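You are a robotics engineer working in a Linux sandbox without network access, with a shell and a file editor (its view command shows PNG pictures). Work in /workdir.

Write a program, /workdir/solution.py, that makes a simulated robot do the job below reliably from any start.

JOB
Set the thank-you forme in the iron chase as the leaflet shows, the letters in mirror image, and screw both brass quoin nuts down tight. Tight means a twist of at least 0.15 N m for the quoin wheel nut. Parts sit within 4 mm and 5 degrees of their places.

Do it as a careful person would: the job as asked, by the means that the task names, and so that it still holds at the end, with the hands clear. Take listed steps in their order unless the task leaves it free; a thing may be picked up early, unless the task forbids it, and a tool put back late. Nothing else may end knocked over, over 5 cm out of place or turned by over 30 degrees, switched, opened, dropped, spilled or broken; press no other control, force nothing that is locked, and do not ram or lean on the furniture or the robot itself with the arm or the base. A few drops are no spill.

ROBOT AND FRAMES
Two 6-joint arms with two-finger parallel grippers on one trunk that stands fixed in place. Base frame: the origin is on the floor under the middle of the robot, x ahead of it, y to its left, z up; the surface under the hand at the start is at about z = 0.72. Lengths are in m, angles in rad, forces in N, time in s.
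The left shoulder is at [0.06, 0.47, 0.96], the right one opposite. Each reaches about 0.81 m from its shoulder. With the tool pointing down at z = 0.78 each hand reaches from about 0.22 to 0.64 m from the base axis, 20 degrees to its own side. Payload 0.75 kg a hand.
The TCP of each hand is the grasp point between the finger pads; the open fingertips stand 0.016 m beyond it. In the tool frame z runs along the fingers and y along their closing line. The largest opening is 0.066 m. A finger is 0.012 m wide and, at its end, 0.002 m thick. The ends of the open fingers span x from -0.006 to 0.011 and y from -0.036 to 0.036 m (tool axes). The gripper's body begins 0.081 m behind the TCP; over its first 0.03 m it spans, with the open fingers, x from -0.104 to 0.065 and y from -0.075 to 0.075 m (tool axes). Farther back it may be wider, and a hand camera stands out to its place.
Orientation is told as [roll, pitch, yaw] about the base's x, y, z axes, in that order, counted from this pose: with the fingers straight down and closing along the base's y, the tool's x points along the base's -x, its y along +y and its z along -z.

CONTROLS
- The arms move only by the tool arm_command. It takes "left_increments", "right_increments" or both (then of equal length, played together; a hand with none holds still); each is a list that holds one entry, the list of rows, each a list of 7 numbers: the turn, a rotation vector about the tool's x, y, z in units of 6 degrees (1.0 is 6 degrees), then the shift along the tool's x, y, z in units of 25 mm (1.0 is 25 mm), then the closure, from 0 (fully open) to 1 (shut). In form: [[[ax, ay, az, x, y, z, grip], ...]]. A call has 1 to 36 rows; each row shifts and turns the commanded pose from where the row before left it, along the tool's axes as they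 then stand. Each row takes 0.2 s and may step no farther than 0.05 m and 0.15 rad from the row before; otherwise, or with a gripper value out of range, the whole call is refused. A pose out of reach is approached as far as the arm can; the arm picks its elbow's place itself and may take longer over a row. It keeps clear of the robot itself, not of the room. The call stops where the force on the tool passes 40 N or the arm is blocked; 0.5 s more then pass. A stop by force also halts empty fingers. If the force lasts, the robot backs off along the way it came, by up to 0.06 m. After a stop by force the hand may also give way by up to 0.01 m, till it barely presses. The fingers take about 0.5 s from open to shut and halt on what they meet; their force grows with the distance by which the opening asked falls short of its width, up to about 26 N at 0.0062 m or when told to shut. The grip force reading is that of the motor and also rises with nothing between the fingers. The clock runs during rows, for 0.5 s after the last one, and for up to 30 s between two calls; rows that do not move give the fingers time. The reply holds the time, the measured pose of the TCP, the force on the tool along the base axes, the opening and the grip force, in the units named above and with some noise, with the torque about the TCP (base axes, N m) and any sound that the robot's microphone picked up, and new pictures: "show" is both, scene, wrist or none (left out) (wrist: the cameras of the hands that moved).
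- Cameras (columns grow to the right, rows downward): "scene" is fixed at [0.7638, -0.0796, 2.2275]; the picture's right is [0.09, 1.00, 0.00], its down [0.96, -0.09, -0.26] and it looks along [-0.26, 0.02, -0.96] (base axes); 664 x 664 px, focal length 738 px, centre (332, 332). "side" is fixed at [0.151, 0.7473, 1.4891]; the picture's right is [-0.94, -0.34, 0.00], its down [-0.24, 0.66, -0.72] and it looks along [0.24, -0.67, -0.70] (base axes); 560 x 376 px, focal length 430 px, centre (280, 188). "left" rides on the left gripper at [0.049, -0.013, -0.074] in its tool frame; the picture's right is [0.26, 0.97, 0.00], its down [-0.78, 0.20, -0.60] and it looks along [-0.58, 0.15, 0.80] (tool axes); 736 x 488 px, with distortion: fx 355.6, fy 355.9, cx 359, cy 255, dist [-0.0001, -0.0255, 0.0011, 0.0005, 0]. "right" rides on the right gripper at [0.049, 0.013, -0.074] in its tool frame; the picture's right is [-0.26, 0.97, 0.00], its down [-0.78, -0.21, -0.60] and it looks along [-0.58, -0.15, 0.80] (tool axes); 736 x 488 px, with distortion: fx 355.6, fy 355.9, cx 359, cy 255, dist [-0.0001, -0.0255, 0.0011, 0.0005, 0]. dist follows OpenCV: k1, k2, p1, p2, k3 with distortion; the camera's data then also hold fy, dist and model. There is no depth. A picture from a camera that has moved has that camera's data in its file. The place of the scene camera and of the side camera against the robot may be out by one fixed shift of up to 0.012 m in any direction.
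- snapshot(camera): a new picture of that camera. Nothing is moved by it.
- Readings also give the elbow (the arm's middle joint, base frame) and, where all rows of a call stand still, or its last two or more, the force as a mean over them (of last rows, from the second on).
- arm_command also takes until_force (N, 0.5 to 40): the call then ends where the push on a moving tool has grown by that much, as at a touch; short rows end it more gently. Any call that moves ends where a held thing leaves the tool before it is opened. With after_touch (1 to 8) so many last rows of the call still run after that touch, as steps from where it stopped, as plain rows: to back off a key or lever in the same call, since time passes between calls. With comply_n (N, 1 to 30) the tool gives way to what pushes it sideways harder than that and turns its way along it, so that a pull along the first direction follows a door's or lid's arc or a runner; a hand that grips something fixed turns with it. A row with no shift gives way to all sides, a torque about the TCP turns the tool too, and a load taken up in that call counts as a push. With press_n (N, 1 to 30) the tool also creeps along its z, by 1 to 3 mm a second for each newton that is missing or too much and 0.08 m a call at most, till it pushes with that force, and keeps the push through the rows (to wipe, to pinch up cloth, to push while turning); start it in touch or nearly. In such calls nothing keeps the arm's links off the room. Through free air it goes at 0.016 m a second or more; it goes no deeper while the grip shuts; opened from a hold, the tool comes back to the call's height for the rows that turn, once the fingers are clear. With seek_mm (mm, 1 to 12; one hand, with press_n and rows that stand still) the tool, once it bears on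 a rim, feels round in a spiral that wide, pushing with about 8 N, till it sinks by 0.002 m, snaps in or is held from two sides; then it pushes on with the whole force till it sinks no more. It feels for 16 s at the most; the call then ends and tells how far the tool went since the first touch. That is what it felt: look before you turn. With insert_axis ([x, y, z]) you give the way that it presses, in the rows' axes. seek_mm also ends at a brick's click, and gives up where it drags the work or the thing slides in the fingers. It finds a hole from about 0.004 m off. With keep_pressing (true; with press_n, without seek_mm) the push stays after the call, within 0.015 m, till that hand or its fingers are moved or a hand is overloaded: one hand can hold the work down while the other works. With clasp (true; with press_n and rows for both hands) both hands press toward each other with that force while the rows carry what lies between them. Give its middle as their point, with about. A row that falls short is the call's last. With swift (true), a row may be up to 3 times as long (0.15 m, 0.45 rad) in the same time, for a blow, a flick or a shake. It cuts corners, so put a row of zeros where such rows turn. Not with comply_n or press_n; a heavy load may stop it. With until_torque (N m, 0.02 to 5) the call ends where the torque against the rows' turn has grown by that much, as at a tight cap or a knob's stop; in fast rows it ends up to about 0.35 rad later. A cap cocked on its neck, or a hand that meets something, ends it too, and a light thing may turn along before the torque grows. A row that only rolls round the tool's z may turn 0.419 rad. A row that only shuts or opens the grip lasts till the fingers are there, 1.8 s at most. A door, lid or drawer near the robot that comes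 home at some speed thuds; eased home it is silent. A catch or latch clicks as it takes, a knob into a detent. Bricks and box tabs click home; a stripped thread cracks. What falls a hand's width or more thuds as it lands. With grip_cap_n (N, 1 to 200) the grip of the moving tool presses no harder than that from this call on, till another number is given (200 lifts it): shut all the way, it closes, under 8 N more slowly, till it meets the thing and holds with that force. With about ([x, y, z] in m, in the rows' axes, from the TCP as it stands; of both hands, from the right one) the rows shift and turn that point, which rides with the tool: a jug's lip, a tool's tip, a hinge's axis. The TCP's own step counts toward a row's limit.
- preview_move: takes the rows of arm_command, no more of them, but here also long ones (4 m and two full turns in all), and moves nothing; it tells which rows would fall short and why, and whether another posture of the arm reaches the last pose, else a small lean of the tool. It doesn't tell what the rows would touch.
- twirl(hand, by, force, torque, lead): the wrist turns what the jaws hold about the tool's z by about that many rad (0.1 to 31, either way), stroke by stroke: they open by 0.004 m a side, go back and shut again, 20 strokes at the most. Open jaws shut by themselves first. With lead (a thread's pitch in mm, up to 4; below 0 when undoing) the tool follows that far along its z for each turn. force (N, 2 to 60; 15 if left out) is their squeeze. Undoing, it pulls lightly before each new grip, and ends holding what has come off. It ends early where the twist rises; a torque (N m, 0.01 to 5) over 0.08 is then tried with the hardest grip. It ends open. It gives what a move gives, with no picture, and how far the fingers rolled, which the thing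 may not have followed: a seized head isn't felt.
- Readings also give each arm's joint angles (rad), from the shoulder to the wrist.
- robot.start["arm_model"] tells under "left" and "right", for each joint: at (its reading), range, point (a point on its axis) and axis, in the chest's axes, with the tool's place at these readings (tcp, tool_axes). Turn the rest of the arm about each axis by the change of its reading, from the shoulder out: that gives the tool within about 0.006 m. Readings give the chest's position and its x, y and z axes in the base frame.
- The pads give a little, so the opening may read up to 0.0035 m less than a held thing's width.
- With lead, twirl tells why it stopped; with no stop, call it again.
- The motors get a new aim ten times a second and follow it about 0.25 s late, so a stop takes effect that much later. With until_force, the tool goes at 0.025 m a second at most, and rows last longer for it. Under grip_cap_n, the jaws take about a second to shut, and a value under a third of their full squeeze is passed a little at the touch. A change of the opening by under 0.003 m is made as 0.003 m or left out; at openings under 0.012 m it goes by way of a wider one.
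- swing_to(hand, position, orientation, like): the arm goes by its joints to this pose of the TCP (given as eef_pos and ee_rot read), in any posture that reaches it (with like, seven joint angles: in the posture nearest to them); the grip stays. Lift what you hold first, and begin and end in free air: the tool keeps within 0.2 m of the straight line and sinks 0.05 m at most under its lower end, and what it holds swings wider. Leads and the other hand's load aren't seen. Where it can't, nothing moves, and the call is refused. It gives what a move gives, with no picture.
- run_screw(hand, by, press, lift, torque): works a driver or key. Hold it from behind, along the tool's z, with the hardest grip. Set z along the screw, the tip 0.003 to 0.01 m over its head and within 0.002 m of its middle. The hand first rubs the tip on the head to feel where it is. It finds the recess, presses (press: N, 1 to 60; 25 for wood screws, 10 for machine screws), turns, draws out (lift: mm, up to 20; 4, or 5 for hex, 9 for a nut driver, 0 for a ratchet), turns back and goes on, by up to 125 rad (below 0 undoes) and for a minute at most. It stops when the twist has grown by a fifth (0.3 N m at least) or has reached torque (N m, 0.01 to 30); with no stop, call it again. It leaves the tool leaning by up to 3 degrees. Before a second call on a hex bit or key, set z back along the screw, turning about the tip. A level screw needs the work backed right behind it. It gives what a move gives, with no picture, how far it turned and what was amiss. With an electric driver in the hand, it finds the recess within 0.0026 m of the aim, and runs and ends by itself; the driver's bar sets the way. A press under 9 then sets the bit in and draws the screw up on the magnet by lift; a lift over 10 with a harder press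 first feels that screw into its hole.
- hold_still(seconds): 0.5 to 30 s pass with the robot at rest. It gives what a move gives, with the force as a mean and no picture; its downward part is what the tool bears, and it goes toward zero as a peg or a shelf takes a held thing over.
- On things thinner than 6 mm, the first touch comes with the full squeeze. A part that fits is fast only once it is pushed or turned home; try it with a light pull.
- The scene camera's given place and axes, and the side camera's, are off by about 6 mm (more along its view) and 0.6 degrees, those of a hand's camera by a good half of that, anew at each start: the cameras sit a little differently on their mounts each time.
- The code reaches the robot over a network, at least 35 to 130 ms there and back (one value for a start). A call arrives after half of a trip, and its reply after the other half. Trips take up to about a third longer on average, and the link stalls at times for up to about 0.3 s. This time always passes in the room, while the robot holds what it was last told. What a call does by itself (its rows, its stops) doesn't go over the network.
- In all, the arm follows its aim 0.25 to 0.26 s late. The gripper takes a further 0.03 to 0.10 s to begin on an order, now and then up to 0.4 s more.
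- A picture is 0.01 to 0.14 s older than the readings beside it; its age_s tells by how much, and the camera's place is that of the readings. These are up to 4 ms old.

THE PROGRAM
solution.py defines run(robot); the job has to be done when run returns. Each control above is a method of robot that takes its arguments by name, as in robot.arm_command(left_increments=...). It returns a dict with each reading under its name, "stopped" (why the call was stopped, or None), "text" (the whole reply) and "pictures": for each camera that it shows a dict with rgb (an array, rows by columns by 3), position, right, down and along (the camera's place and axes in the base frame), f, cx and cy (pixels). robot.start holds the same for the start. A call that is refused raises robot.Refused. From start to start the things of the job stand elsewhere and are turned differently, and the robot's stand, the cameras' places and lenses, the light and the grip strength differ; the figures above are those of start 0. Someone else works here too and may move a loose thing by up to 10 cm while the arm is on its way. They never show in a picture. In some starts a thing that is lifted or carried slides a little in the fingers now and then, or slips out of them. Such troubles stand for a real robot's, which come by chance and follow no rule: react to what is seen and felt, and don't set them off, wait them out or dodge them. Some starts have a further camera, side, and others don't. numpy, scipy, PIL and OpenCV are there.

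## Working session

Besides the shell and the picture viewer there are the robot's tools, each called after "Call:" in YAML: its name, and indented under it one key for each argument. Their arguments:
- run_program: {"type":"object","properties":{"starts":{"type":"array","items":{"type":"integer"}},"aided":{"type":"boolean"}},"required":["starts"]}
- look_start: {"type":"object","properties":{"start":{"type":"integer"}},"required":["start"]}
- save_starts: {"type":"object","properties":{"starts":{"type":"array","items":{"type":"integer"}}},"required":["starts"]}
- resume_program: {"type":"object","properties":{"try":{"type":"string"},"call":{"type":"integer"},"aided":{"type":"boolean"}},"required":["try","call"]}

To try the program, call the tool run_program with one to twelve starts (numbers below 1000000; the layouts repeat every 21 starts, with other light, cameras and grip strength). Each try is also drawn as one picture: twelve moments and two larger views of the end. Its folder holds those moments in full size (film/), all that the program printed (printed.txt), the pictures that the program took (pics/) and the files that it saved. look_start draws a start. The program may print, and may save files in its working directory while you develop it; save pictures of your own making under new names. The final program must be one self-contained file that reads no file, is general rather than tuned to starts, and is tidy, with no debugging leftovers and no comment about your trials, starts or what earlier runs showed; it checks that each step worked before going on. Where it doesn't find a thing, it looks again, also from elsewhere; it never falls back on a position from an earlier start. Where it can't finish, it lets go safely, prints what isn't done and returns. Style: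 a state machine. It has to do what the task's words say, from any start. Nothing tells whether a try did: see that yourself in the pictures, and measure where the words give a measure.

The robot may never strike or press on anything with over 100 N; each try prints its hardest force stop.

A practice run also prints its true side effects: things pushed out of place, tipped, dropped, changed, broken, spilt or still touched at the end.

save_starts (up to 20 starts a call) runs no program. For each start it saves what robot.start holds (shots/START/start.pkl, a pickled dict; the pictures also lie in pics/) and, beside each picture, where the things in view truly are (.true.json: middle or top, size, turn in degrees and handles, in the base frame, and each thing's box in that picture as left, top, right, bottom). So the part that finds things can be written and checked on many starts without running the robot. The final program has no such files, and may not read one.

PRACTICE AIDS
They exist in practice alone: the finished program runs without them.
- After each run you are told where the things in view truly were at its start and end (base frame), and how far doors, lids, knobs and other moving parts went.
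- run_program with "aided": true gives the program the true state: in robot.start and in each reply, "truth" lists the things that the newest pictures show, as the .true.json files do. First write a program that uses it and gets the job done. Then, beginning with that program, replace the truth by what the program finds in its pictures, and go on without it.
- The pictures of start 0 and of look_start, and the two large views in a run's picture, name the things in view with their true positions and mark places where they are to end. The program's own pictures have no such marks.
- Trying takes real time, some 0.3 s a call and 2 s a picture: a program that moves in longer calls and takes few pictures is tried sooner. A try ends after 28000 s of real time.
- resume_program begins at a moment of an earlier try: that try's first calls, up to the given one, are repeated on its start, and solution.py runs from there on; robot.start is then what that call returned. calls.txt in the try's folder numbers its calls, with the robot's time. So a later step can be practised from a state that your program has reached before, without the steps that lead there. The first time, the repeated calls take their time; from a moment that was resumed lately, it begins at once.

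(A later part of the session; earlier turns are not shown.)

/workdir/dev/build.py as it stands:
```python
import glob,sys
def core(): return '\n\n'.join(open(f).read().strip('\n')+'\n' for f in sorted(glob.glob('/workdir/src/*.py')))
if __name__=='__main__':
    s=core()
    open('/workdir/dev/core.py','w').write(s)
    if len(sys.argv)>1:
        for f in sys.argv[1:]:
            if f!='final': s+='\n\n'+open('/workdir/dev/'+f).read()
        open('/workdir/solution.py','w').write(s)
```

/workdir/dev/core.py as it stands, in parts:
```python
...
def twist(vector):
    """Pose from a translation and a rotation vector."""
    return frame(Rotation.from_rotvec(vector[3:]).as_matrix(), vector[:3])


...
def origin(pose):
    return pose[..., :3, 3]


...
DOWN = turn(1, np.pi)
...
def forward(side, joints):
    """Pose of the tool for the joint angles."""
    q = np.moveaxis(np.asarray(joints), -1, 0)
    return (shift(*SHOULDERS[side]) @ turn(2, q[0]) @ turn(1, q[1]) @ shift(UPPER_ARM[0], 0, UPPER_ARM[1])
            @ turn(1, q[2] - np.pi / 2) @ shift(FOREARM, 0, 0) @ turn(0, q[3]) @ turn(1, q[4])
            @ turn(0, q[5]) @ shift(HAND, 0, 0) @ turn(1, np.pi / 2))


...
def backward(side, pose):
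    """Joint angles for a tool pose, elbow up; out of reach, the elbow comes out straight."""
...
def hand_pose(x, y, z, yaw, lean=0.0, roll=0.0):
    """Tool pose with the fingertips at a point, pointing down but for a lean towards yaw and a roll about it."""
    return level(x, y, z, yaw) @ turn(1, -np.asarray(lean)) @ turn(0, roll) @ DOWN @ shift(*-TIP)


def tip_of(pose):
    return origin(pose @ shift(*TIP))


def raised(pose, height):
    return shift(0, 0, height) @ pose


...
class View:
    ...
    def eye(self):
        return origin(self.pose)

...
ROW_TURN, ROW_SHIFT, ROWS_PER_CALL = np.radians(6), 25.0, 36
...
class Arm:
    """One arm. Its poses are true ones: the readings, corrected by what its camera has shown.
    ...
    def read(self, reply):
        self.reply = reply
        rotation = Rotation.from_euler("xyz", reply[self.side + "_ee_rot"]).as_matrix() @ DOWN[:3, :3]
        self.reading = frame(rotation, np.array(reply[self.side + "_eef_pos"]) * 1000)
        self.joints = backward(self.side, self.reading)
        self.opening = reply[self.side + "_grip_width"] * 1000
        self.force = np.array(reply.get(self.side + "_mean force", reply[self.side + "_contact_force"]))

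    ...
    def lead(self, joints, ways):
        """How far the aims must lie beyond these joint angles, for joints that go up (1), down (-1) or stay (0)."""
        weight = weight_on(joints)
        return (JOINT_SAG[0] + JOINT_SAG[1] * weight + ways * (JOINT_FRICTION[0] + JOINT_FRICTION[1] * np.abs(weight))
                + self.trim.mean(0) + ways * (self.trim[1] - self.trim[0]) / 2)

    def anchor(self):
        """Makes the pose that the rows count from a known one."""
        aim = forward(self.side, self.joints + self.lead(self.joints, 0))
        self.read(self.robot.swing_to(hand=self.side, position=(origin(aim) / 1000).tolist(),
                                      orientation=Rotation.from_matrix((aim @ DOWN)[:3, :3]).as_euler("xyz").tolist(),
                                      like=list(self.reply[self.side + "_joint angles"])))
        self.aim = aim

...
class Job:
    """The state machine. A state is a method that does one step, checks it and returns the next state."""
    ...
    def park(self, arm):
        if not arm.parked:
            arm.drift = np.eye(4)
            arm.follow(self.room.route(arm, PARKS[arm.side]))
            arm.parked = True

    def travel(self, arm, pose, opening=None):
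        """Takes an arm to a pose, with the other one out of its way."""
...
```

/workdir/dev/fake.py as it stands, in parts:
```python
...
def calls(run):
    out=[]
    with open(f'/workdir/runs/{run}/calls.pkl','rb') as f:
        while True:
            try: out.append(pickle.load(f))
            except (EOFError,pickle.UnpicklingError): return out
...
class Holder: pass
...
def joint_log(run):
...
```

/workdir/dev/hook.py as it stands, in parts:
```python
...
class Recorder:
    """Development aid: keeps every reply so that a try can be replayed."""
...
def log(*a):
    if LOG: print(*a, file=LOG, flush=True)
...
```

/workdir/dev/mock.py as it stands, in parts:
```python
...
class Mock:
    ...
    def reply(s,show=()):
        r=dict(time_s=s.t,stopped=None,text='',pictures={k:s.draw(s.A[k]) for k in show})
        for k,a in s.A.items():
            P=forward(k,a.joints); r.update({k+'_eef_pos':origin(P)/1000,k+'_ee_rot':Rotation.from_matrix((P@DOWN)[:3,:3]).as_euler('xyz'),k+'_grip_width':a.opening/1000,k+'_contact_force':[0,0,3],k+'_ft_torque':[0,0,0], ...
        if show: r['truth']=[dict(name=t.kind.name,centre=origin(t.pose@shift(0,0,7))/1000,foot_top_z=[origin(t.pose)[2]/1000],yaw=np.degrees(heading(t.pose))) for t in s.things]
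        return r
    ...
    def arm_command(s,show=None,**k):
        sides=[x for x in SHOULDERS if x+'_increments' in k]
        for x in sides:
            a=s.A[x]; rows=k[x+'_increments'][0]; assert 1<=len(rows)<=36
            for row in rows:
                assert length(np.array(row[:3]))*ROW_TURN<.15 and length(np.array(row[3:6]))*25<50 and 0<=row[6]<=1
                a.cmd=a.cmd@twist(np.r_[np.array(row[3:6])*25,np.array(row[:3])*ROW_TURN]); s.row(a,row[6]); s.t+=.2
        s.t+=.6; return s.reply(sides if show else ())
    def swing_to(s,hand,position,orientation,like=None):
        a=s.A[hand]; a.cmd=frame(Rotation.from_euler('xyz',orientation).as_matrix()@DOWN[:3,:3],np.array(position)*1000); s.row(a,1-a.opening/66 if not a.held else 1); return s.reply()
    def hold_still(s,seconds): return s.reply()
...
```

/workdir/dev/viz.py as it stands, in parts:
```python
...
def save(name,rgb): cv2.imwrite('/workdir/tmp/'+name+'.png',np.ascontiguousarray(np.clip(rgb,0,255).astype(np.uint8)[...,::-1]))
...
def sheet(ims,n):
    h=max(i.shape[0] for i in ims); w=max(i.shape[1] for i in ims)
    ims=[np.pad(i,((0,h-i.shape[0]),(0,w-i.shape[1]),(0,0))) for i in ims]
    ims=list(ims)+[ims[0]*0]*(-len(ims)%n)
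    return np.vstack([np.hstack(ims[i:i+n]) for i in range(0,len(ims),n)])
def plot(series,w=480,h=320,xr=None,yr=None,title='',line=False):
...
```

```bash
cd /workdir/dev; export OMP_NUM_THREADS=1 OPENBLAS_NUM_THREADS=1; cat > t34.py <<'EOF'
from fake import *
import sys
np.set_printoptions(precision=1,suppress=True,linewidth=200)
L=joint_log(sys.argv[1]); r=Holder(); r.start=calls(sys.argv[1])[0][2]; a=Arm(r,'left')
lo,hi=map(int,sys.argv[2].split('-'))
f=lambda v:' '.join('%6.1f'%x for x in np.clip(v*1000,-999,999))
for x in L:
    if lo<=x['n']<=hi: print('%3d %2d'%(x['n'],len(x['aims'])-1),'daim',f((x['aims'][-1]-x['aims'][0])[:5]),'| dq',f((x['q']-x['q0'])[:5]),'| lag',f((x['aims'][-1]-x['q']-a.lead(x['q'],0))[:5]))
EOF
python t34.py 013_start0 22-44; python t34.py 013_start0 78-85;  python t34.py 013_start0 110-125
```

```text
 22  4 daim   -0.5   21.7   41.5    2.3  -49.3 | dq   -3.5   25.2   19.4    4.1  -33.2 | lag   -0.6   16.3    6.0   -0.6   -4.9
 23  2 daim    1.4  -17.1   -7.6    4.4   -3.1 | dq   -0.1   -0.4   -2.6    4.4   -2.2 | lag    0.8   -0.4    1.1   -0.6   -5.8
 24  2 daim   -0.1   -0.4   -2.6   -2.0    5.3 | dq    0.3    0.9   -5.5   -0.0    4.6 | lag    0.4   -1.7    3.9   -2.5   -5.0
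 25  2 daim    0.3    0.9   -5.5   -2.8    6.3 | dq    0.3   -1.8    7.3   -3.5   -8.3 | lag    0.4    1.1   -8.9   -1.7    9.6
 26  5 daim    0.3   28.4   25.6    1.2  -33.6 | dq   -0.2   17.1    9.1   -0.7  -20.5 | lag    0.9   12.3    7.5    0.1   -3.5
 27  2 daim   -0.2  -13.8   -8.9    2.1   -2.5 | dq   -0.2   -0.3   -2.6   -0.4  -10.2 | lag    0.9   -1.2    1.2    2.6    4.3
 28  3 daim   -0.2   20.9    8.1    1.3    3.4 | dq   -0.3    0.9   12.5    4.9   -0.2 | lag    1.0   18.7   -3.3   -1.1    7.8
 29 33 daim  -15.2 -100.1   -4.3   -6.8   53.1 | dq  -10.3  -63.0  -16.5   -7.5   60.1 | lag   -3.9  -18.6    9.1   -0.3    1.0
 30  5 daim   -0.6   56.8   39.8   -0.0  -53.0 | dq   -0.5   22.5   40.1    0.4  -46.1 | lag   -4.0   15.7    8.7   -0.8   -6.0
 31  2 daim    4.2  -16.9   -9.5   -5.7    5.9 | dq    0.2    1.8  -10.1   -3.1    3.5 | lag   -0.0   -3.0    9.2   -3.3   -3.5
 32  2 daim    0.2    1.8  -10.1    0.9   14.7 | dq    0.2   -2.2    2.9   -1.1    4.2 | lag   -0.0    1.0   -3.7   -1.3    7.0
 33  2 daim    0.2   -2.2    2.9   -0.6   -1.1 | dq   -0.1   -0.5    0.7   -0.0   -0.2 | lag    0.3   -0.7   -1.5   -1.9    6.0
 34  6 daim   -0.1   33.0   20.5    0.3  -36.7 | dq    0.1   19.2    7.3   -0.4  -24.5 | lag    0.0   13.1   11.7   -1.1   -6.2
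 35  2 daim    0.1  -14.8  -11.7   -0.4   12.6 | dq   -0.5    1.4   -2.0    0.0    9.8 | lag    0.7   -3.1    2.0   -1.5   -3.5
 36  3 daim   -0.5   22.3    8.2    1.4  -13.6 | dq   -0.3   13.1   -3.4    0.2   -1.4 | lag    0.5    6.2   13.6   -0.3  -15.7
 37 17 daim -158.9  -78.2    3.7    5.6 -275.9 | dq -154.3  -48.9    2.4    1.5 -275.0 | lag   -4.1  -22.6   15.7    3.7  -14.1
 38  4 daim    3.0   57.1   22.8    1.0  -47.0 | dq   -1.1   22.9   24.3    8.5  -51.2 | lag   -0.0   11.7   14.1   -3.8   -9.9
 39  2 daim    0.0  -15.1  -12.0   -4.5    6.3 | dq    0.4    1.7    9.1   -4.1  -10.8 | lag   -0.4   -5.1   -7.0   -4.2    7.2
 40  2 daim    0.4    1.7    9.1   -1.9  -19.3 | dq   -0.3   -0.7    1.1   -0.8  -12.4 | lag    0.3   -2.8    1.0   -5.3    0.4
 41  2 daim   -0.3   -0.7    1.1    2.2   10.3 | dq   -0.0   -0.9    1.7    0.2    6.2 | lag    0.0   -2.5    0.4   -3.2    4.5
 42  4 daim   -0.0   24.2   16.4   -0.0  -23.8 | dq    0.1    4.1   24.8   -0.1  -21.8 | lag   -0.1   17.6   -8.1   -3.1    2.4
 43  2 daim    0.1  -20.4    9.2   -2.3  -23.1 | dq    0.3    1.2   -1.8   -5.3  -16.3 | lag   -0.3   -4.0    3.1   -0.1   -4.2
 44  3 daim    0.3   23.0    9.2    2.5   -4.4 | dq    0.3    1.0   13.7   -0.2  -12.6 | lag   -0.3   18.0   -1.4    2.6    4.0
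 78 28 daim  999.0  999.0 -999.0  370.5   73.8 | dq  999.0  999.0 -999.0  365.1   78.2 | lag    0.3   10.1    5.3    3.1   -2.4
 79  4 daim   -4.8   20.1   39.9    6.7  -48.5 | dq    0.3    7.0   50.2    6.8  -55.2 | lag   -4.8   23.2   -5.1    3.0    4.3
 80  2 daim    4.0  -23.1    4.7  -10.7   -9.2 | dq   -0.0    2.7  -16.7  -10.5    4.6 | lag   -0.8   -2.6   16.3    2.9   -9.4
 81  2 daim   -0.0    2.7  -16.7    2.3   19.8 | dq    0.1    0.7  -10.9    1.5   12.6 | lag   -0.9   -0.5   10.5    3.6   -2.2
 82  2 daim    0.1    0.7  -10.9   -3.5   10.9 | dq   -0.5   -1.3  -10.1   -2.9   10.4 | lag   -0.3    1.4    9.8    3.0   -1.8
 83  8 daim   -0.5   40.6   15.0    7.6  -30.0 | dq    0.0   25.3   28.6    8.1  -34.5 | lag   -0.8   16.8   -4.0    2.5    2.5
 84  2 daim    0.0  -16.9    2.6    1.9  -11.2 | dq    0.7   -3.5    3.3    0.6   -9.6 | lag   -1.5    3.4   -4.6    3.8    1.0
 85  3 daim    0.7   18.6   10.3   -3.0   -6.6 | dq   -0.5    4.5   12.0    1.9   -5.7 | lag   -0.3   17.4   -6.4   -1.1   -0.0
110 15 daim  147.9  640.7 -999.0 -403.4  999.0 | dq  146.3  639.7 -999.0 -408.2  999.0 | lag    0.7   20.6  -14.1    5.2    4.1
111  4 daim   -2.8   19.2   41.6   -6.8  -53.0 | dq   -0.4   23.3   17.5    0.7  -42.3 | lag   -1.7   16.6   10.0   -2.4   -6.7
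112  2 daim    0.3  -14.2  -10.5   -4.3   11.4 | dq   -0.1    3.6   -5.7   -4.1    7.0 | lag   -1.3   -1.3    5.2   -2.6   -2.3
113  2 daim   -0.1    3.6   -5.7    7.7   -5.8 | dq   -0.0    3.2  -10.1    2.4   -1.9 | lag   -1.4   -0.8    9.6    2.7   -6.1
114  2 daim   -0.0    3.2  -10.1   -2.5   16.5 | dq   -0.2   -2.3    0.1    3.5   10.4 | lag   -1.2    4.6   -0.7   -3.4    0.0
115  5 daim   -0.2   27.2   19.0   -4.8  -28.3 | dq    0.1   19.4   10.3   -3.5  -24.1 | lag   -1.5   12.4    8.1   -4.7   -4.2
116  2 daim    0.1  -11.0   -8.4   -1.0   -3.4 | dq    0.2    2.1  -16.3   -1.5    2.3 | lag   -1.6   -0.6   15.9   -4.2   -9.8
117  4 daim    0.2   21.7   -6.0    4.0   17.5 | dq    0.3    9.0    5.2    2.2    9.5 | lag   -1.7   12.1    4.7   -2.4   -2.0
118 15 daim -214.9 -650.4  999.0  416.8 -306.1 | dq -214.1 -638.6  999.0  411.9 -311.8 | lag   -2.5   -4.8    0.2   -0.5    3.3
119  5 daim    2.8   56.5   13.0   -7.0  -57.2 | dq    0.4   36.7    5.4   -1.1  -47.1 | lag   -0.1   15.3    7.6   -6.4   -6.8
120  2 daim   -1.1  -13.2   -8.6    5.4   17.6 | dq   -0.4   -0.0   -4.8   -0.0   15.8 | lag   -0.8    2.0    3.8   -1.1   -5.0
121  2 daim   -0.4   -0.0   -4.8    4.3    6.7 | dq    0.3    1.3   -7.9    3.6    8.6 | lag   -1.5    0.7    7.0   -0.3   -7.0
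122  2 daim    0.3    1.3   -7.9   -7.4   11.2 | dq    0.0    0.2   -4.8   -0.0    3.6 | lag   -1.2    1.8    3.8   -7.7    0.7
123  7 daim    0.0   41.1   11.2   -1.0  -36.4 | dq    0.0   27.1    8.7   -3.5  -27.8 | lag   -1.2   15.9    6.1   -5.2   -8.0
124  2 daim    0.0  -13.4   -6.9    3.5   10.1 | dq   -0.0    1.0   -1.9   -0.0    4.9 | lag   -1.2    1.5    1.1   -1.6   -2.8
125  3 daim   -0.0   17.8    5.7    0.1  -10.2 | dq   -0.0    4.1    2.0    0.0   -6.1 | lag   -1.2   15.2    4.8   -1.6   -6.9
```

```bash
cd /workdir/dev; export OMP_NUM_THREADS=1 OPENBLAS_NUM_THREADS=1; cat > t35.py <<'EOF'
from fake import *
import sys,viz
np.set_printoptions(precision=1,suppress=True,linewidth=200)
def torques(side,q,rep):
    P=forward(side,q); J=np.array([np.r_[origin(forward(side,q+d)-P)/1000,Rotation.from_matrix(forward(side,q+d)[:3,:3]@P[:3,:3].T).as_rotvec()]/1e-5 for d in 1e-5*np.eye(6)])
    return -J@np.r_[rep[side+'_contact_force'],rep[side+'_ft_torque']]
if __name__=='__main__':
    X=[];Y=[];N=[]
    for run in sys.argv[1:]:
        L=joint_log(run); cs=calls(run); r=Holder(); r.start=cs[0][2]; a=Arm(r,'left')
        for x in L:
            X.append((x['aims'][-1]-x['q']-a.lead(x['q'],0))*1000); Y.append(torques(x['side'],x['q'],cs[x['n']][2])); N.append(x['n'])
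    X=np.array(X);Y=np.array(Y)
    viz.save('a',viz.sheet([viz.plot([(X[:,j],Y[:,j])],400,300,xr=(-30,30),title='J%d torque vs lag'%(j+1)) for j in range(6)],3))
    for i in range(len(N)//2):
        if 78<=N[i]<=85: print(N[i],X[i],np.round(Y[i],2).tolist())
EOF
python t35.py 013_start0 013_start10
```

```text
78 [ 0.3 10.1  5.3  3.1 -2.4 -3.2] [-1.06, -1.26, -3.02, 0.17, -2.85, 0.02]
79 [-4.8 23.2 -5.1  3.   4.3 -0.1] [0.18, 1.55, 0.97, -0.06, 0.14, 0.02]
80 [-0.8 -2.6 16.3  2.9 -9.4 -6. ] [-0.19, -1.37, -2.33, 0.19, -1.86, -0.02]
81 [-0.9 -0.5 10.5  3.6 -2.2 -7.6] [0.27, 1.67, 2.61, -0.19, 2.06, 0.01]
82 [-0.3  1.4  9.8  3.  -1.8 -4.9] [-0.59, -0.38, -1.02, -0.12, -0.91, -0.04]
83 [-0.8 16.8 -4.   2.5  2.5 -3.9] [-1.05, -1.08, -2.7, 0.09, -2.64, 0.02]
84 [-1.5  3.4 -4.6  3.8  1.  -7.1] [1.01, 1.17, 2.32, -0.01, 1.96, 0.01]
85 [-0.3 17.4 -6.4 -1.1 -0.  -3.9] [-0.33, -0.31, -2.06, 0.01, -2.21, -0.05]
```

View /workdir/tmp/a.png

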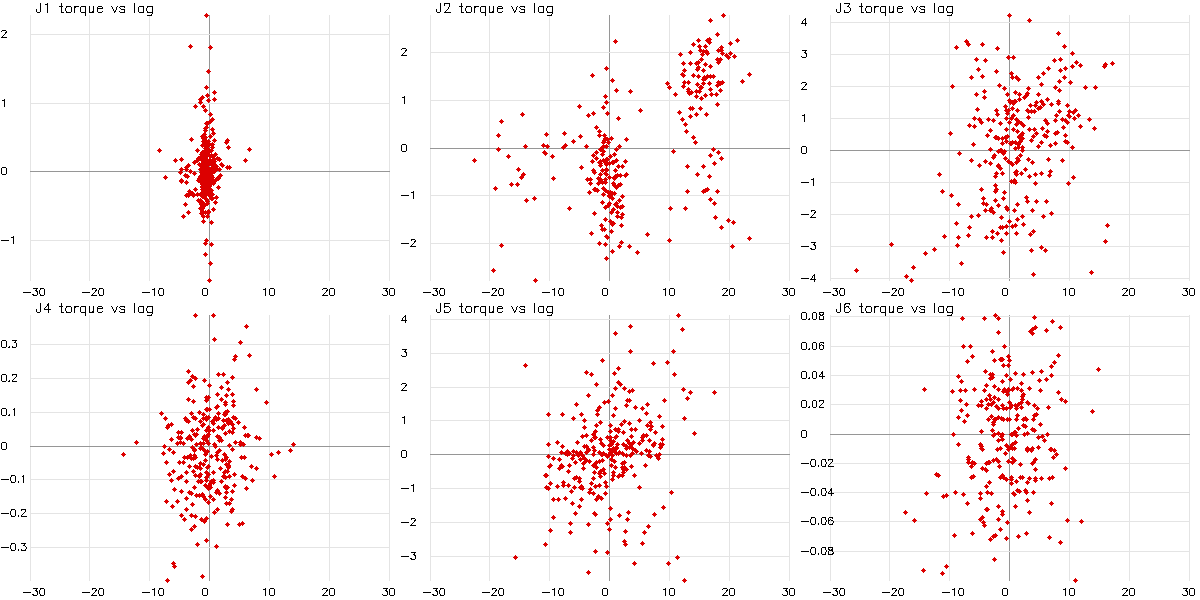

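```bash
cd /workdir/dev; export OMP_NUM_THREADS=1 OPENBLAS_NUM_THREADS=1; cat > t36.py <<'EOF'
from fake import *
import sys,viz
np.set_printoptions(precision=1,suppress=True,linewidth=200)
Z=[];S=[]
for run in ['010_start0','010_start10','013_start0','013_start10']:
    L=joint_log(run); cs=calls(run); r=Holder(); r.start=cs[0][2]; a=Arm(r,'left'); 
    for p,x in zip(L,L[1:]):
        d=(x['aims'][-1]-x['aims'][0])*1000; dq=(x['q']-x['q0'])*1000
        if np.abs(d).max()<.01 and x['show']: Z.append(dq)
        elif len(x['aims'])==3 and run[:3]=='013':
            lag=(x['aims'][-1]-x['q']-a.lead(x['q'],0))*1000; lag0=(x['aims'][0]-x['q0']-a.lead(x['q0'],0))*1000
            S.append(np.r_[x['q'][2],d,dq,lag,lag0,x['t']-p['t']])
Z=np.array(Z); print('stay',len(Z),Z.std(0),np.abs(Z).max(0))
S=np.array(S); q3=S[:,0]; d=S[:,1:7]; dq=S[:,7:13]; lag=S[:,13:19]; lag0=S[:,19:25]
viz.save('a',viz.sheet([viz.plot([(q3,dq[:,2])],400,300,title='dq3 vs q3'),viz.plot([(d[:,1],dq[:,2])],400,300,title='dq3 vs daim2'),viz.plot([(d[:,2]+lag0[:,2],dq[:,2])],400,300,title='dq3 vs drive3'),
 viz.plot([(dq[:,2],(dq-d-lag0)[:,4])],400,300,title='-lag5 vs dq3'),viz.plot([(d[:,4]+lag0[:,4],dq[:,4])],400,300,title='dq5 vs drive5'),viz.plot([(d[:,3]+lag0[:,3],dq[:,3])],400,300,title='dq4 vs drive4'),
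 viz.plot([(d[:,5]+lag0[:,5],dq[:,5])],400,300,title='dq6 vs drive6'),viz.plot([(d[:,0]+lag0[:,0],dq[:,0])],400,300,title='dq1 vs drive1'),viz.plot([(dq[:,2],dq[:,1])],400,300,title='dq2 vs dq3')],3))
EOF
python t36.py
```

```text
stay 153 [0.3 1.8 3.7 1.7 2.6 1.7] [ 1.1 10.5 21.1 12.6 14.4 11.9]
```

View /workdir/tmp/a.png

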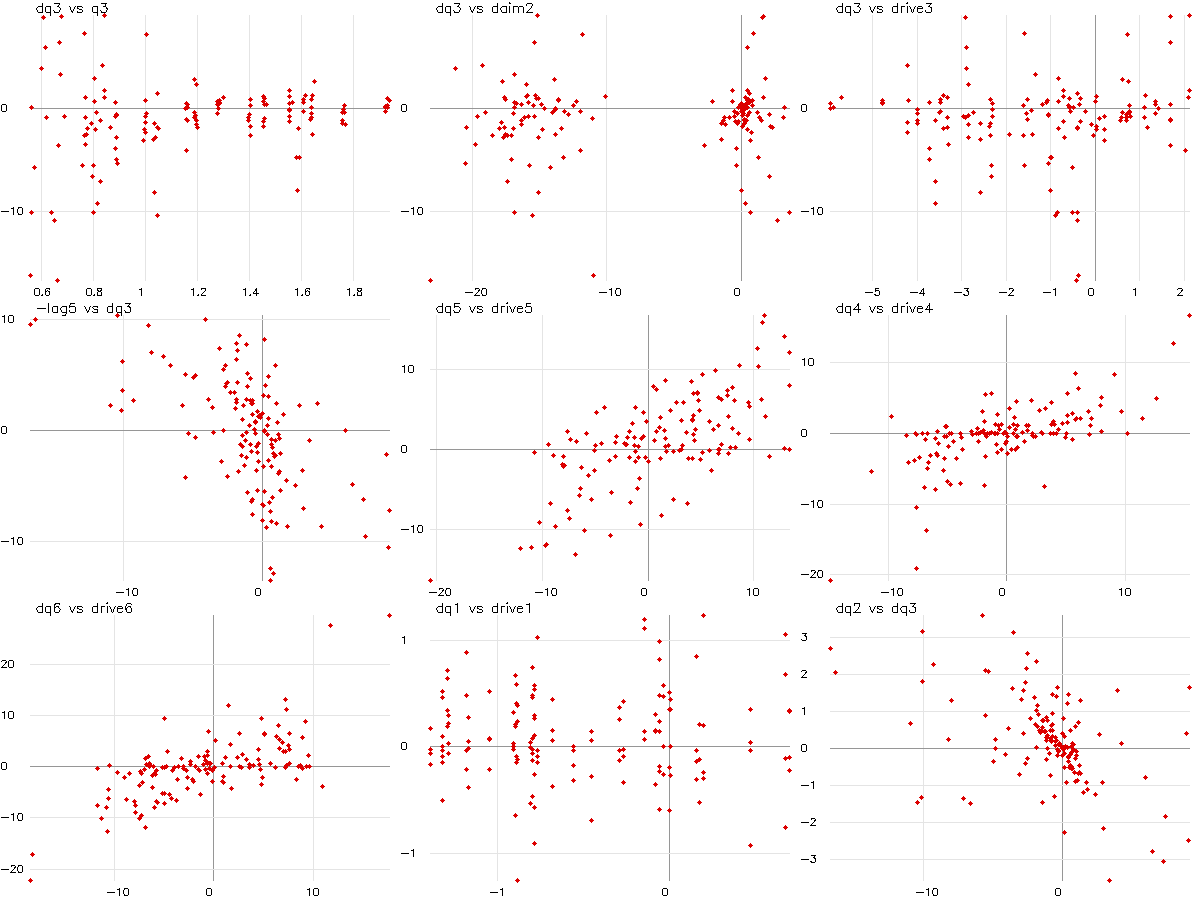

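```bash
cd /workdir/dev; cat > x3.py <<'EOF'
def run(robot):
    global LOG
    LOG = open('log.txt', 'w'); robot = Recorder(robot); job = Job(robot)
    a = job.arms[0]
    for b in job.arms: b.anchor(); job.park(b)
    T = hand_pose(60 + 592 * np.cos(.7), 470 - 592 * np.sin(.7), 800, -.7)
    job.travel(a, T, 30); log(a.joints)
    def series(name, f, n=10):
        Q = []
        for i in range(n): f(i); Q.append(np.r_[a.joints * 1000, tip_of(a.pose)])
        Q = np.array(Q); D = Q - Q.mean(0); log(name, 'std', Q.std(0), 'q3', D[:, 2], 'q4', D[:, 3])
    def rows(r, **k):
        g = 1 - 30 / 66; a.read(robot.arm_command(left_increments=[[list(map(float, x)) + [g] for x in r]], **k))
    Z = [0] * 6; up = lambda d: [0, 0, 0, 0, 0, d / 25]
    series('stay', lambda i: rows([Z]))
    series('hold', lambda i: a.read(robot.hold_still(seconds=0.7)))
    series('tiny', lambda i: rows([up(.01 * (-1) ** i)]))
    series('stay3', lambda i: rows([Z] * 3))
    series('move', lambda i: rows([up(-10), up(-10), up(10), up(6), up(4)]))
    series('move+rest', lambda i: rows([up(-10), up(-10), up(10), up(6), up(4), Z, Z]))
    series('slow', lambda i: rows([up(-10), up(-10)] + [up(2)] * 10))
    series('until', lambda i: rows([up(-10), up(-10), up(10), up(6), up(4)], until_force=35), 6)
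    series('swing', lambda i: a.read(robot.swing_to(hand='left', position=(origin(a.aim) / 1000).tolist(), orientation=Rotation.from_matrix((a.aim @ DOWN)[:3, :3]).as_euler("xyz").tolist(), like=list(a.reply["left_joint angles"]))), 6)
EOF
python build.py hook.py x3.py
```

```text
(no output)
```

Call:
run_program:
  starts: [0]
  aided: true

```text
start 0: the program ran to its end; ended at 136 s after 87 calls; force stops 0; side effects: none; picture: runs/014_start0/film.png
truly, at the start (base frame, m): wood letter o block middle [0.328, 0.155, 0.732], turned 169.0 degrees; wood letter t block middle [0.44, 0.419, 0.732], turned -59.0 degrees; wood heart ornament middle [0.538, 0.243, 0.732], turned -84.0 degrees; wood letter n block middle [0.418, 0.153, 0.732], turned -64.0 degrees; wood letter u block middle [0.304, -0.067, 0.732], turned 99.0 degrees; wood letter k block middle [0.533, 0.168, 0.732], turned -148.0 degrees; wood letter a block middle [0.461, 0.332, 0.732], turned -92.0 degrees; wood heart ornament middle [0.544, 0.322, 0.732], turned 86.0 degrees; wood letter h block middle [0.452, 0.083, 0.732], turned -80.0 degrees; wood letter y block middle [0.535, 0.474, 0.732], turned 93.0 degrees; wide furniture block middle [0.276, -0.18, 0.727], turned 84.0 degrees; wide furniture block middle [0.631, -0.345, 0.727], turned -8.0 degrees; narrow furniture block middle [0.388, -0.36, 0.727], turned 130.0 degrees; narrow furniture block middle [0.637, -0.455, 0.727], turned 32.0 degrees; reglet strip middle [0.342, -0.585, 0.727], turned 170.0 degrees; quoin bar middle [0.503, -0.351, 0.727], turned -90.0 degrees
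truly, at the end (base frame, m): wood letter o block middle [0.328, 0.155, 0.732], turned 169.0 degrees; wood letter t block middle [0.44, 0.419, 0.732], turned -59.0 degrees; wood heart ornament middle [0.538, 0.243, 0.732], turned -84.0 degrees; wood letter n block middle [0.418, 0.153, 0.732], turned -64.0 degrees; wood letter u block middle [0.304, -0.067, 0.732], turned 99.0 degrees; wood letter k block middle [0.533, 0.168, 0.732], turned -148.0 degrees; wood letter a block middle [0.461, 0.332, 0.732], turned -92.0 degrees; wood heart ornament middle [0.544, 0.322, 0.732], turned 86.0 degrees; wood letter h block middle [0.452, 0.083, 0.732], turned -80.0 degrees; wood letter y block middle [0.535, 0.474, 0.732], turned 93.0 degrees; wide furniture block middle [0.276, -0.18, 0.727], turned 84.0 degrees; wide furniture block middle [0.631, -0.345, 0.727], turned -8.0 degrees; narrow furniture block middle [0.388, -0.36, 0.727], turned 130.0 degrees; narrow furniture block middle [0.637, -0.455, 0.727], turned 32.0 degrees; reglet strip middle [0.342, -0.585, 0.727], turned 170.0 degrees; quoin bar middle [0.503, -0.351, 0.727], turned -90.0 degrees
```

```bash
cd /workdir/runs; cat $(ls -d 0* | tail -1)/log.txt | sed 's/  */ /g'
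```

```text
[-0.7 1.1 0.6 0. 1.5 0. ]
stay std [0. 0.9 1.5 0. 0.7 0. 0.1 0. 0.1] q3 [ 2.4 2.4 1. 1. -0. -1.4 -1.4 -1.4 -1.3 -1.3] q4 [ 0. 0. 0. 0. 0. -0. -0. -0. -0. -0.]
hold std [0.2 0.6 1.5 0. 1.2 0.2 0.1 0.1 0.3] q3 [ 1.1 -1.6 -1.4 -1.4 -1.3 -1.1 0.3 0.5 2.4 2.6] q4 [-0. -0. -0. -0. -0. -0. 0. 0. 0. 0.]
tiny std [0.1 0.5 1.5 0.3 0.9 0.1 0. 0.1 0.1] q3 [-1.5 -1.5 -1.4 -1.4 -1.2 0.4 1.6 1.6 1.6 1.8] q4 [-0.1 -0.1 -0.1 -0.1 -0.1 -0.1 -0.1 -0.1 -0.1 0.9]
stay3 std [0.2 2.4 4.4 0.5 2.9 0.7 0. 0.1 0.2] q3 [ 4.4 4.4 5.8 5.9 -1.4 -5.3 -5.3 -3.9 -2.3 -2.3] q4 [-0.6 -0.6 -0.6 -0.6 0.4 0.4 0.4 0.4 0.4 0.4]
move std [0.3 4.6 9.5 0.5 6.7 0.3 0.5 0.5 2.1] q3 [ 19. -7.9 6.3 -1.5 -8.5 0.8 5.3 6.7 -16.8 -3.4] q4 [ 0.5 0.5 0.5 0.5 0.5 -0.5 -0.5 -0.5 -0.5 -0.5]
move+rest std [ 0.2 2. 10.1 0. 5.8 0.2 0.8 0.7 2.4] q3 [ -0.2 -0.1 -7.1 1.3 18.6 -9.4 -14.6 13.6 -9.3 7.1] q4 [ 0. -0. -0. 0. 0. -0. -0. 0. -0. 0.]
slow std [0.2 2. 7.4 0. 5. 0.4 0.4 0.4 1.7] q3 [-12.9 -1.1 11.7 0.4 -2.9 10.8 5.6 -7.8 -5.3 1.4] q4 [-0. -0. 0. -0. -0. 0. -0. 0. -0. -0.]
until std [0.1 1.9 6.2 0. 2.8 0.3 0.7 0.7 1.6] q3 [-9.4 -3.9 4.6 -2.4 10. 1.2] q4 [-0. -0. 0. -0. 0. -0.]
swing std [0.2 1.7 2.7 0. 1.9 0.4 0.1 0.1 0.3] q3 [ 2.6 4.4 -3.5 -1.9 -0.9 -0.7] q4 [-0. -0. 0. 0. 0. 0.]
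```

```bash
cd /workdir/dev; cat > x3.py <<'EOF'
def run(robot):
    global LOG
    LOG = open('log.txt', 'w'); robot = Recorder(robot); job = Job(robot)
    a = job.arms[0]
    for b in job.arms: b.anchor(); job.park(b)
    T = hand_pose(60 + 592 * np.cos(.7), 470 - 592 * np.sin(.7), 820, -.7)
    job.travel(a, T, 30)
    def rows(r, **k):
        g = 1 - 30 / 66
        for x in r: a.aim = a.aim @ twist(np.r_[np.array(x[3:]) * 25, np.array(x[:3]) * ROW_TURN])
        a.read(robot.arm_command(left_increments=[[list(map(float, x)) + [g] for x in r]], **k))
    def series(name, f, j, n=8):
        Q = []
        for i in range(n): f(i); Q.append((backward('left', a.aim) - a.joints) * 1000)
        Q = np.array(Q); log(name, 'std', Q.std(0), 'lag', Q[:, j])
    roll = lambda m: [0, 0, m / 1000 / ROW_TURN, 0, 0, 0]; up = lambda d: [0, 0, 0, 0, 0, d / 25]; Z = [0] * 6
    for s in (100, 30, 10, 4): series('roll %d' % s, lambda i: rows([roll(s)]), 5)
    series('roll 5x20', lambda i: rows([roll(20)] * 5), 5)
    series('roll geo', lambda i: rows([roll(s) for s in (60, 20, 6, 2, .5)]), 5)
    series('z geo', lambda i: rows([up(-10), up(-10), up(12), up(5), up(2), up(.7), up(.2), up(.1)]), 2)
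    for s in (4, 1, .3): series('z %.1f' % s, lambda i: rows([up(s)]), 2)
    def swing(i):
        for P in (raised(T, 20), T):
            a.read(robot.swing_to(hand='left', position=(origin(P) / 1000).tolist(), orientation=Rotation.from_matrix((P @ DOWN)[:3, :3]).as_euler("xyz").tolist(), like=list(a.reply["left_joint angles"]))); a.aim = P
    series('swing', swing, 2, 7)
EOF
python build.py hook.py x3.py
```

```text
(no output)
```

Call:
run_program:
  starts: [0]
  aided: true

```text
start 0: the program ran to its end; ended at 114 s after 99 calls; force stops 0; side effects: none; picture: runs/015_start0/film.png
truly, at the start (base frame, m): wood letter o block middle [0.328, 0.155, 0.732], turned 169.0 degrees; wood letter t block middle [0.44, 0.419, 0.732], turned -59.0 degrees; wood heart ornament middle [0.538, 0.243, 0.732], turned -84.0 degrees; wood letter n block middle [0.418, 0.153, 0.732], turned -64.0 degrees; wood letter u block middle [0.304, -0.067, 0.732], turned 99.0 degrees; wood letter k block middle [0.533, 0.168, 0.732], turned -148.0 degrees; wood letter a block middle [0.461, 0.332, 0.732], turned -92.0 degrees; wood heart ornament middle [0.544, 0.322, 0.732], turned 86.0 degrees; wood letter h block middle [0.452, 0.083, 0.732], turned -80.0 degrees; wood letter y block middle [0.535, 0.474, 0.732], turned 93.0 degrees; wide furniture block middle [0.276, -0.18, 0.727], turned 84.0 degrees; wide furniture block middle [0.631, -0.345, 0.727], turned -8.0 degrees; narrow furniture block middle [0.388, -0.36, 0.727], turned 130.0 degrees; narrow furniture block middle [0.637, -0.455, 0.727], turned 32.0 degrees; reglet strip middle [0.342, -0.585, 0.727], turned 170.0 degrees; quoin bar middle [0.503, -0.351, 0.727], turned -90.0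 degrees
truly, at the end (base frame, m): wood letter o block middle [0.328, 0.155, 0.732], turned 169.0 degrees; wood letter t block middle [0.44, 0.419, 0.732], turned -59.0 degrees; wood heart ornament middle [0.538, 0.243, 0.732], turned -84.0 degrees; wood letter n block middle [0.418, 0.153, 0.732], turned -64.0 degrees; wood letter u block middle [0.304, -0.067, 0.732], turned 99.0 degrees; wood letter k block middle [0.533, 0.168, 0.732], turned -148.0 degrees; wood letter a block middle [0.461, 0.332, 0.732], turned -92.0 degrees; wood heart ornament middle [0.544, 0.322, 0.732], turned 86.0 degrees; wood letter h block middle [0.452, 0.083, 0.732], turned -80.0 degrees; wood letter y block middle [0.535, 0.474, 0.732], turned 93.0 degrees; wide furniture block middle [0.276, -0.18, 0.727], turned 84.0 degrees; wide furniture block middle [0.631, -0.345, 0.727], turned -8.0 degrees; narrow furniture block middle [0.388, -0.36, 0.727], turned 130.0 degrees; narrow furniture block middle [0.637, -0.455, 0.727], turned 32.0 degrees; reglet strip middle [0.342, -0.585, 0.727], turned 170.0 degrees; quoin bar middle [0.503, -0.351, 0.727], turned -90.0 degrees
```

```bash
cd /workdir/runs; cat $(ls -d 0* | tail -1)/log.txt | sed 's/  */ /g'; tail -5 $(ls -d 0* | tail -1)/calls.txt | cut -c1-150
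```

```text
roll 100 std [ 0.3 4.7 13.4 0.8 8.7 2.8] lag [9.9 7.5 3.8 2.1 8.1 3.6 2.2 2.9]
roll 30 std [0.2 3. 8. 0.6 4.6 2.3] lag [ 5.2 1.9 6.1 -1.5 2.7 2.2 3. 5. ]
roll 10 std [0.2 1. 6.3 0.3 4.6 0.8] lag [3. 4.2 4.3 4.9 5. 5. 4.1 5.7]
roll 4 std [0.3 1.5 3. 0.7 2.3 1.9] lag [6.1 5.4 9.4 5.9 4.4 2.7 6.7 4. ]
roll 5x20 std [0.3 2.4 8.6 0.8 5.3 1.7] lag [3.7 7.3 2.2 6.1 2.8 2.2 4.1 3.7]
roll geo std [ 0.3 3. 14. 0.7 9. 1.9] lag [-1.4 2.1 2. -1.4 -1.8 3.9 1.4 0.8]
z geo std [0.2 2.3 7.5 0.5 3.6 0.7] lag [-13.9 -25.3 -22. -28.5 -10. -14.4 -22.1 -33.7]
z 4.0 std [0.3 4.7 3.3 0.8 1.6 0.6] lag [-30.9 -22.8 -21.8 -20.9 -20.7 -20. -20.8 -22.8]
z 1.0 std [0.2 1.5 3.6 0.4 2.5 0.2] lag [-16. -15. -21.4 -18. -18.3 -14.9 -13.9 -25.3]
z 0.3 std [0.1 0.6 2. 0.4 1.7 0.1] lag [-25.1 -23.4 -21.9 -21.6 -19.9 -18.4 -19.6 -21.6]
swing std [0.2 2.3 4.6 0. 2.6 0.8] lag [-16.3 -7.1 0.6 -9.4 -7.2 -8.6 -6.4]
95 110.0 s swing_to
96 110.8 s swing_to
97 111.7 s swing_to
98 112.6 s swing_to
99 113.5 s swing_to
```

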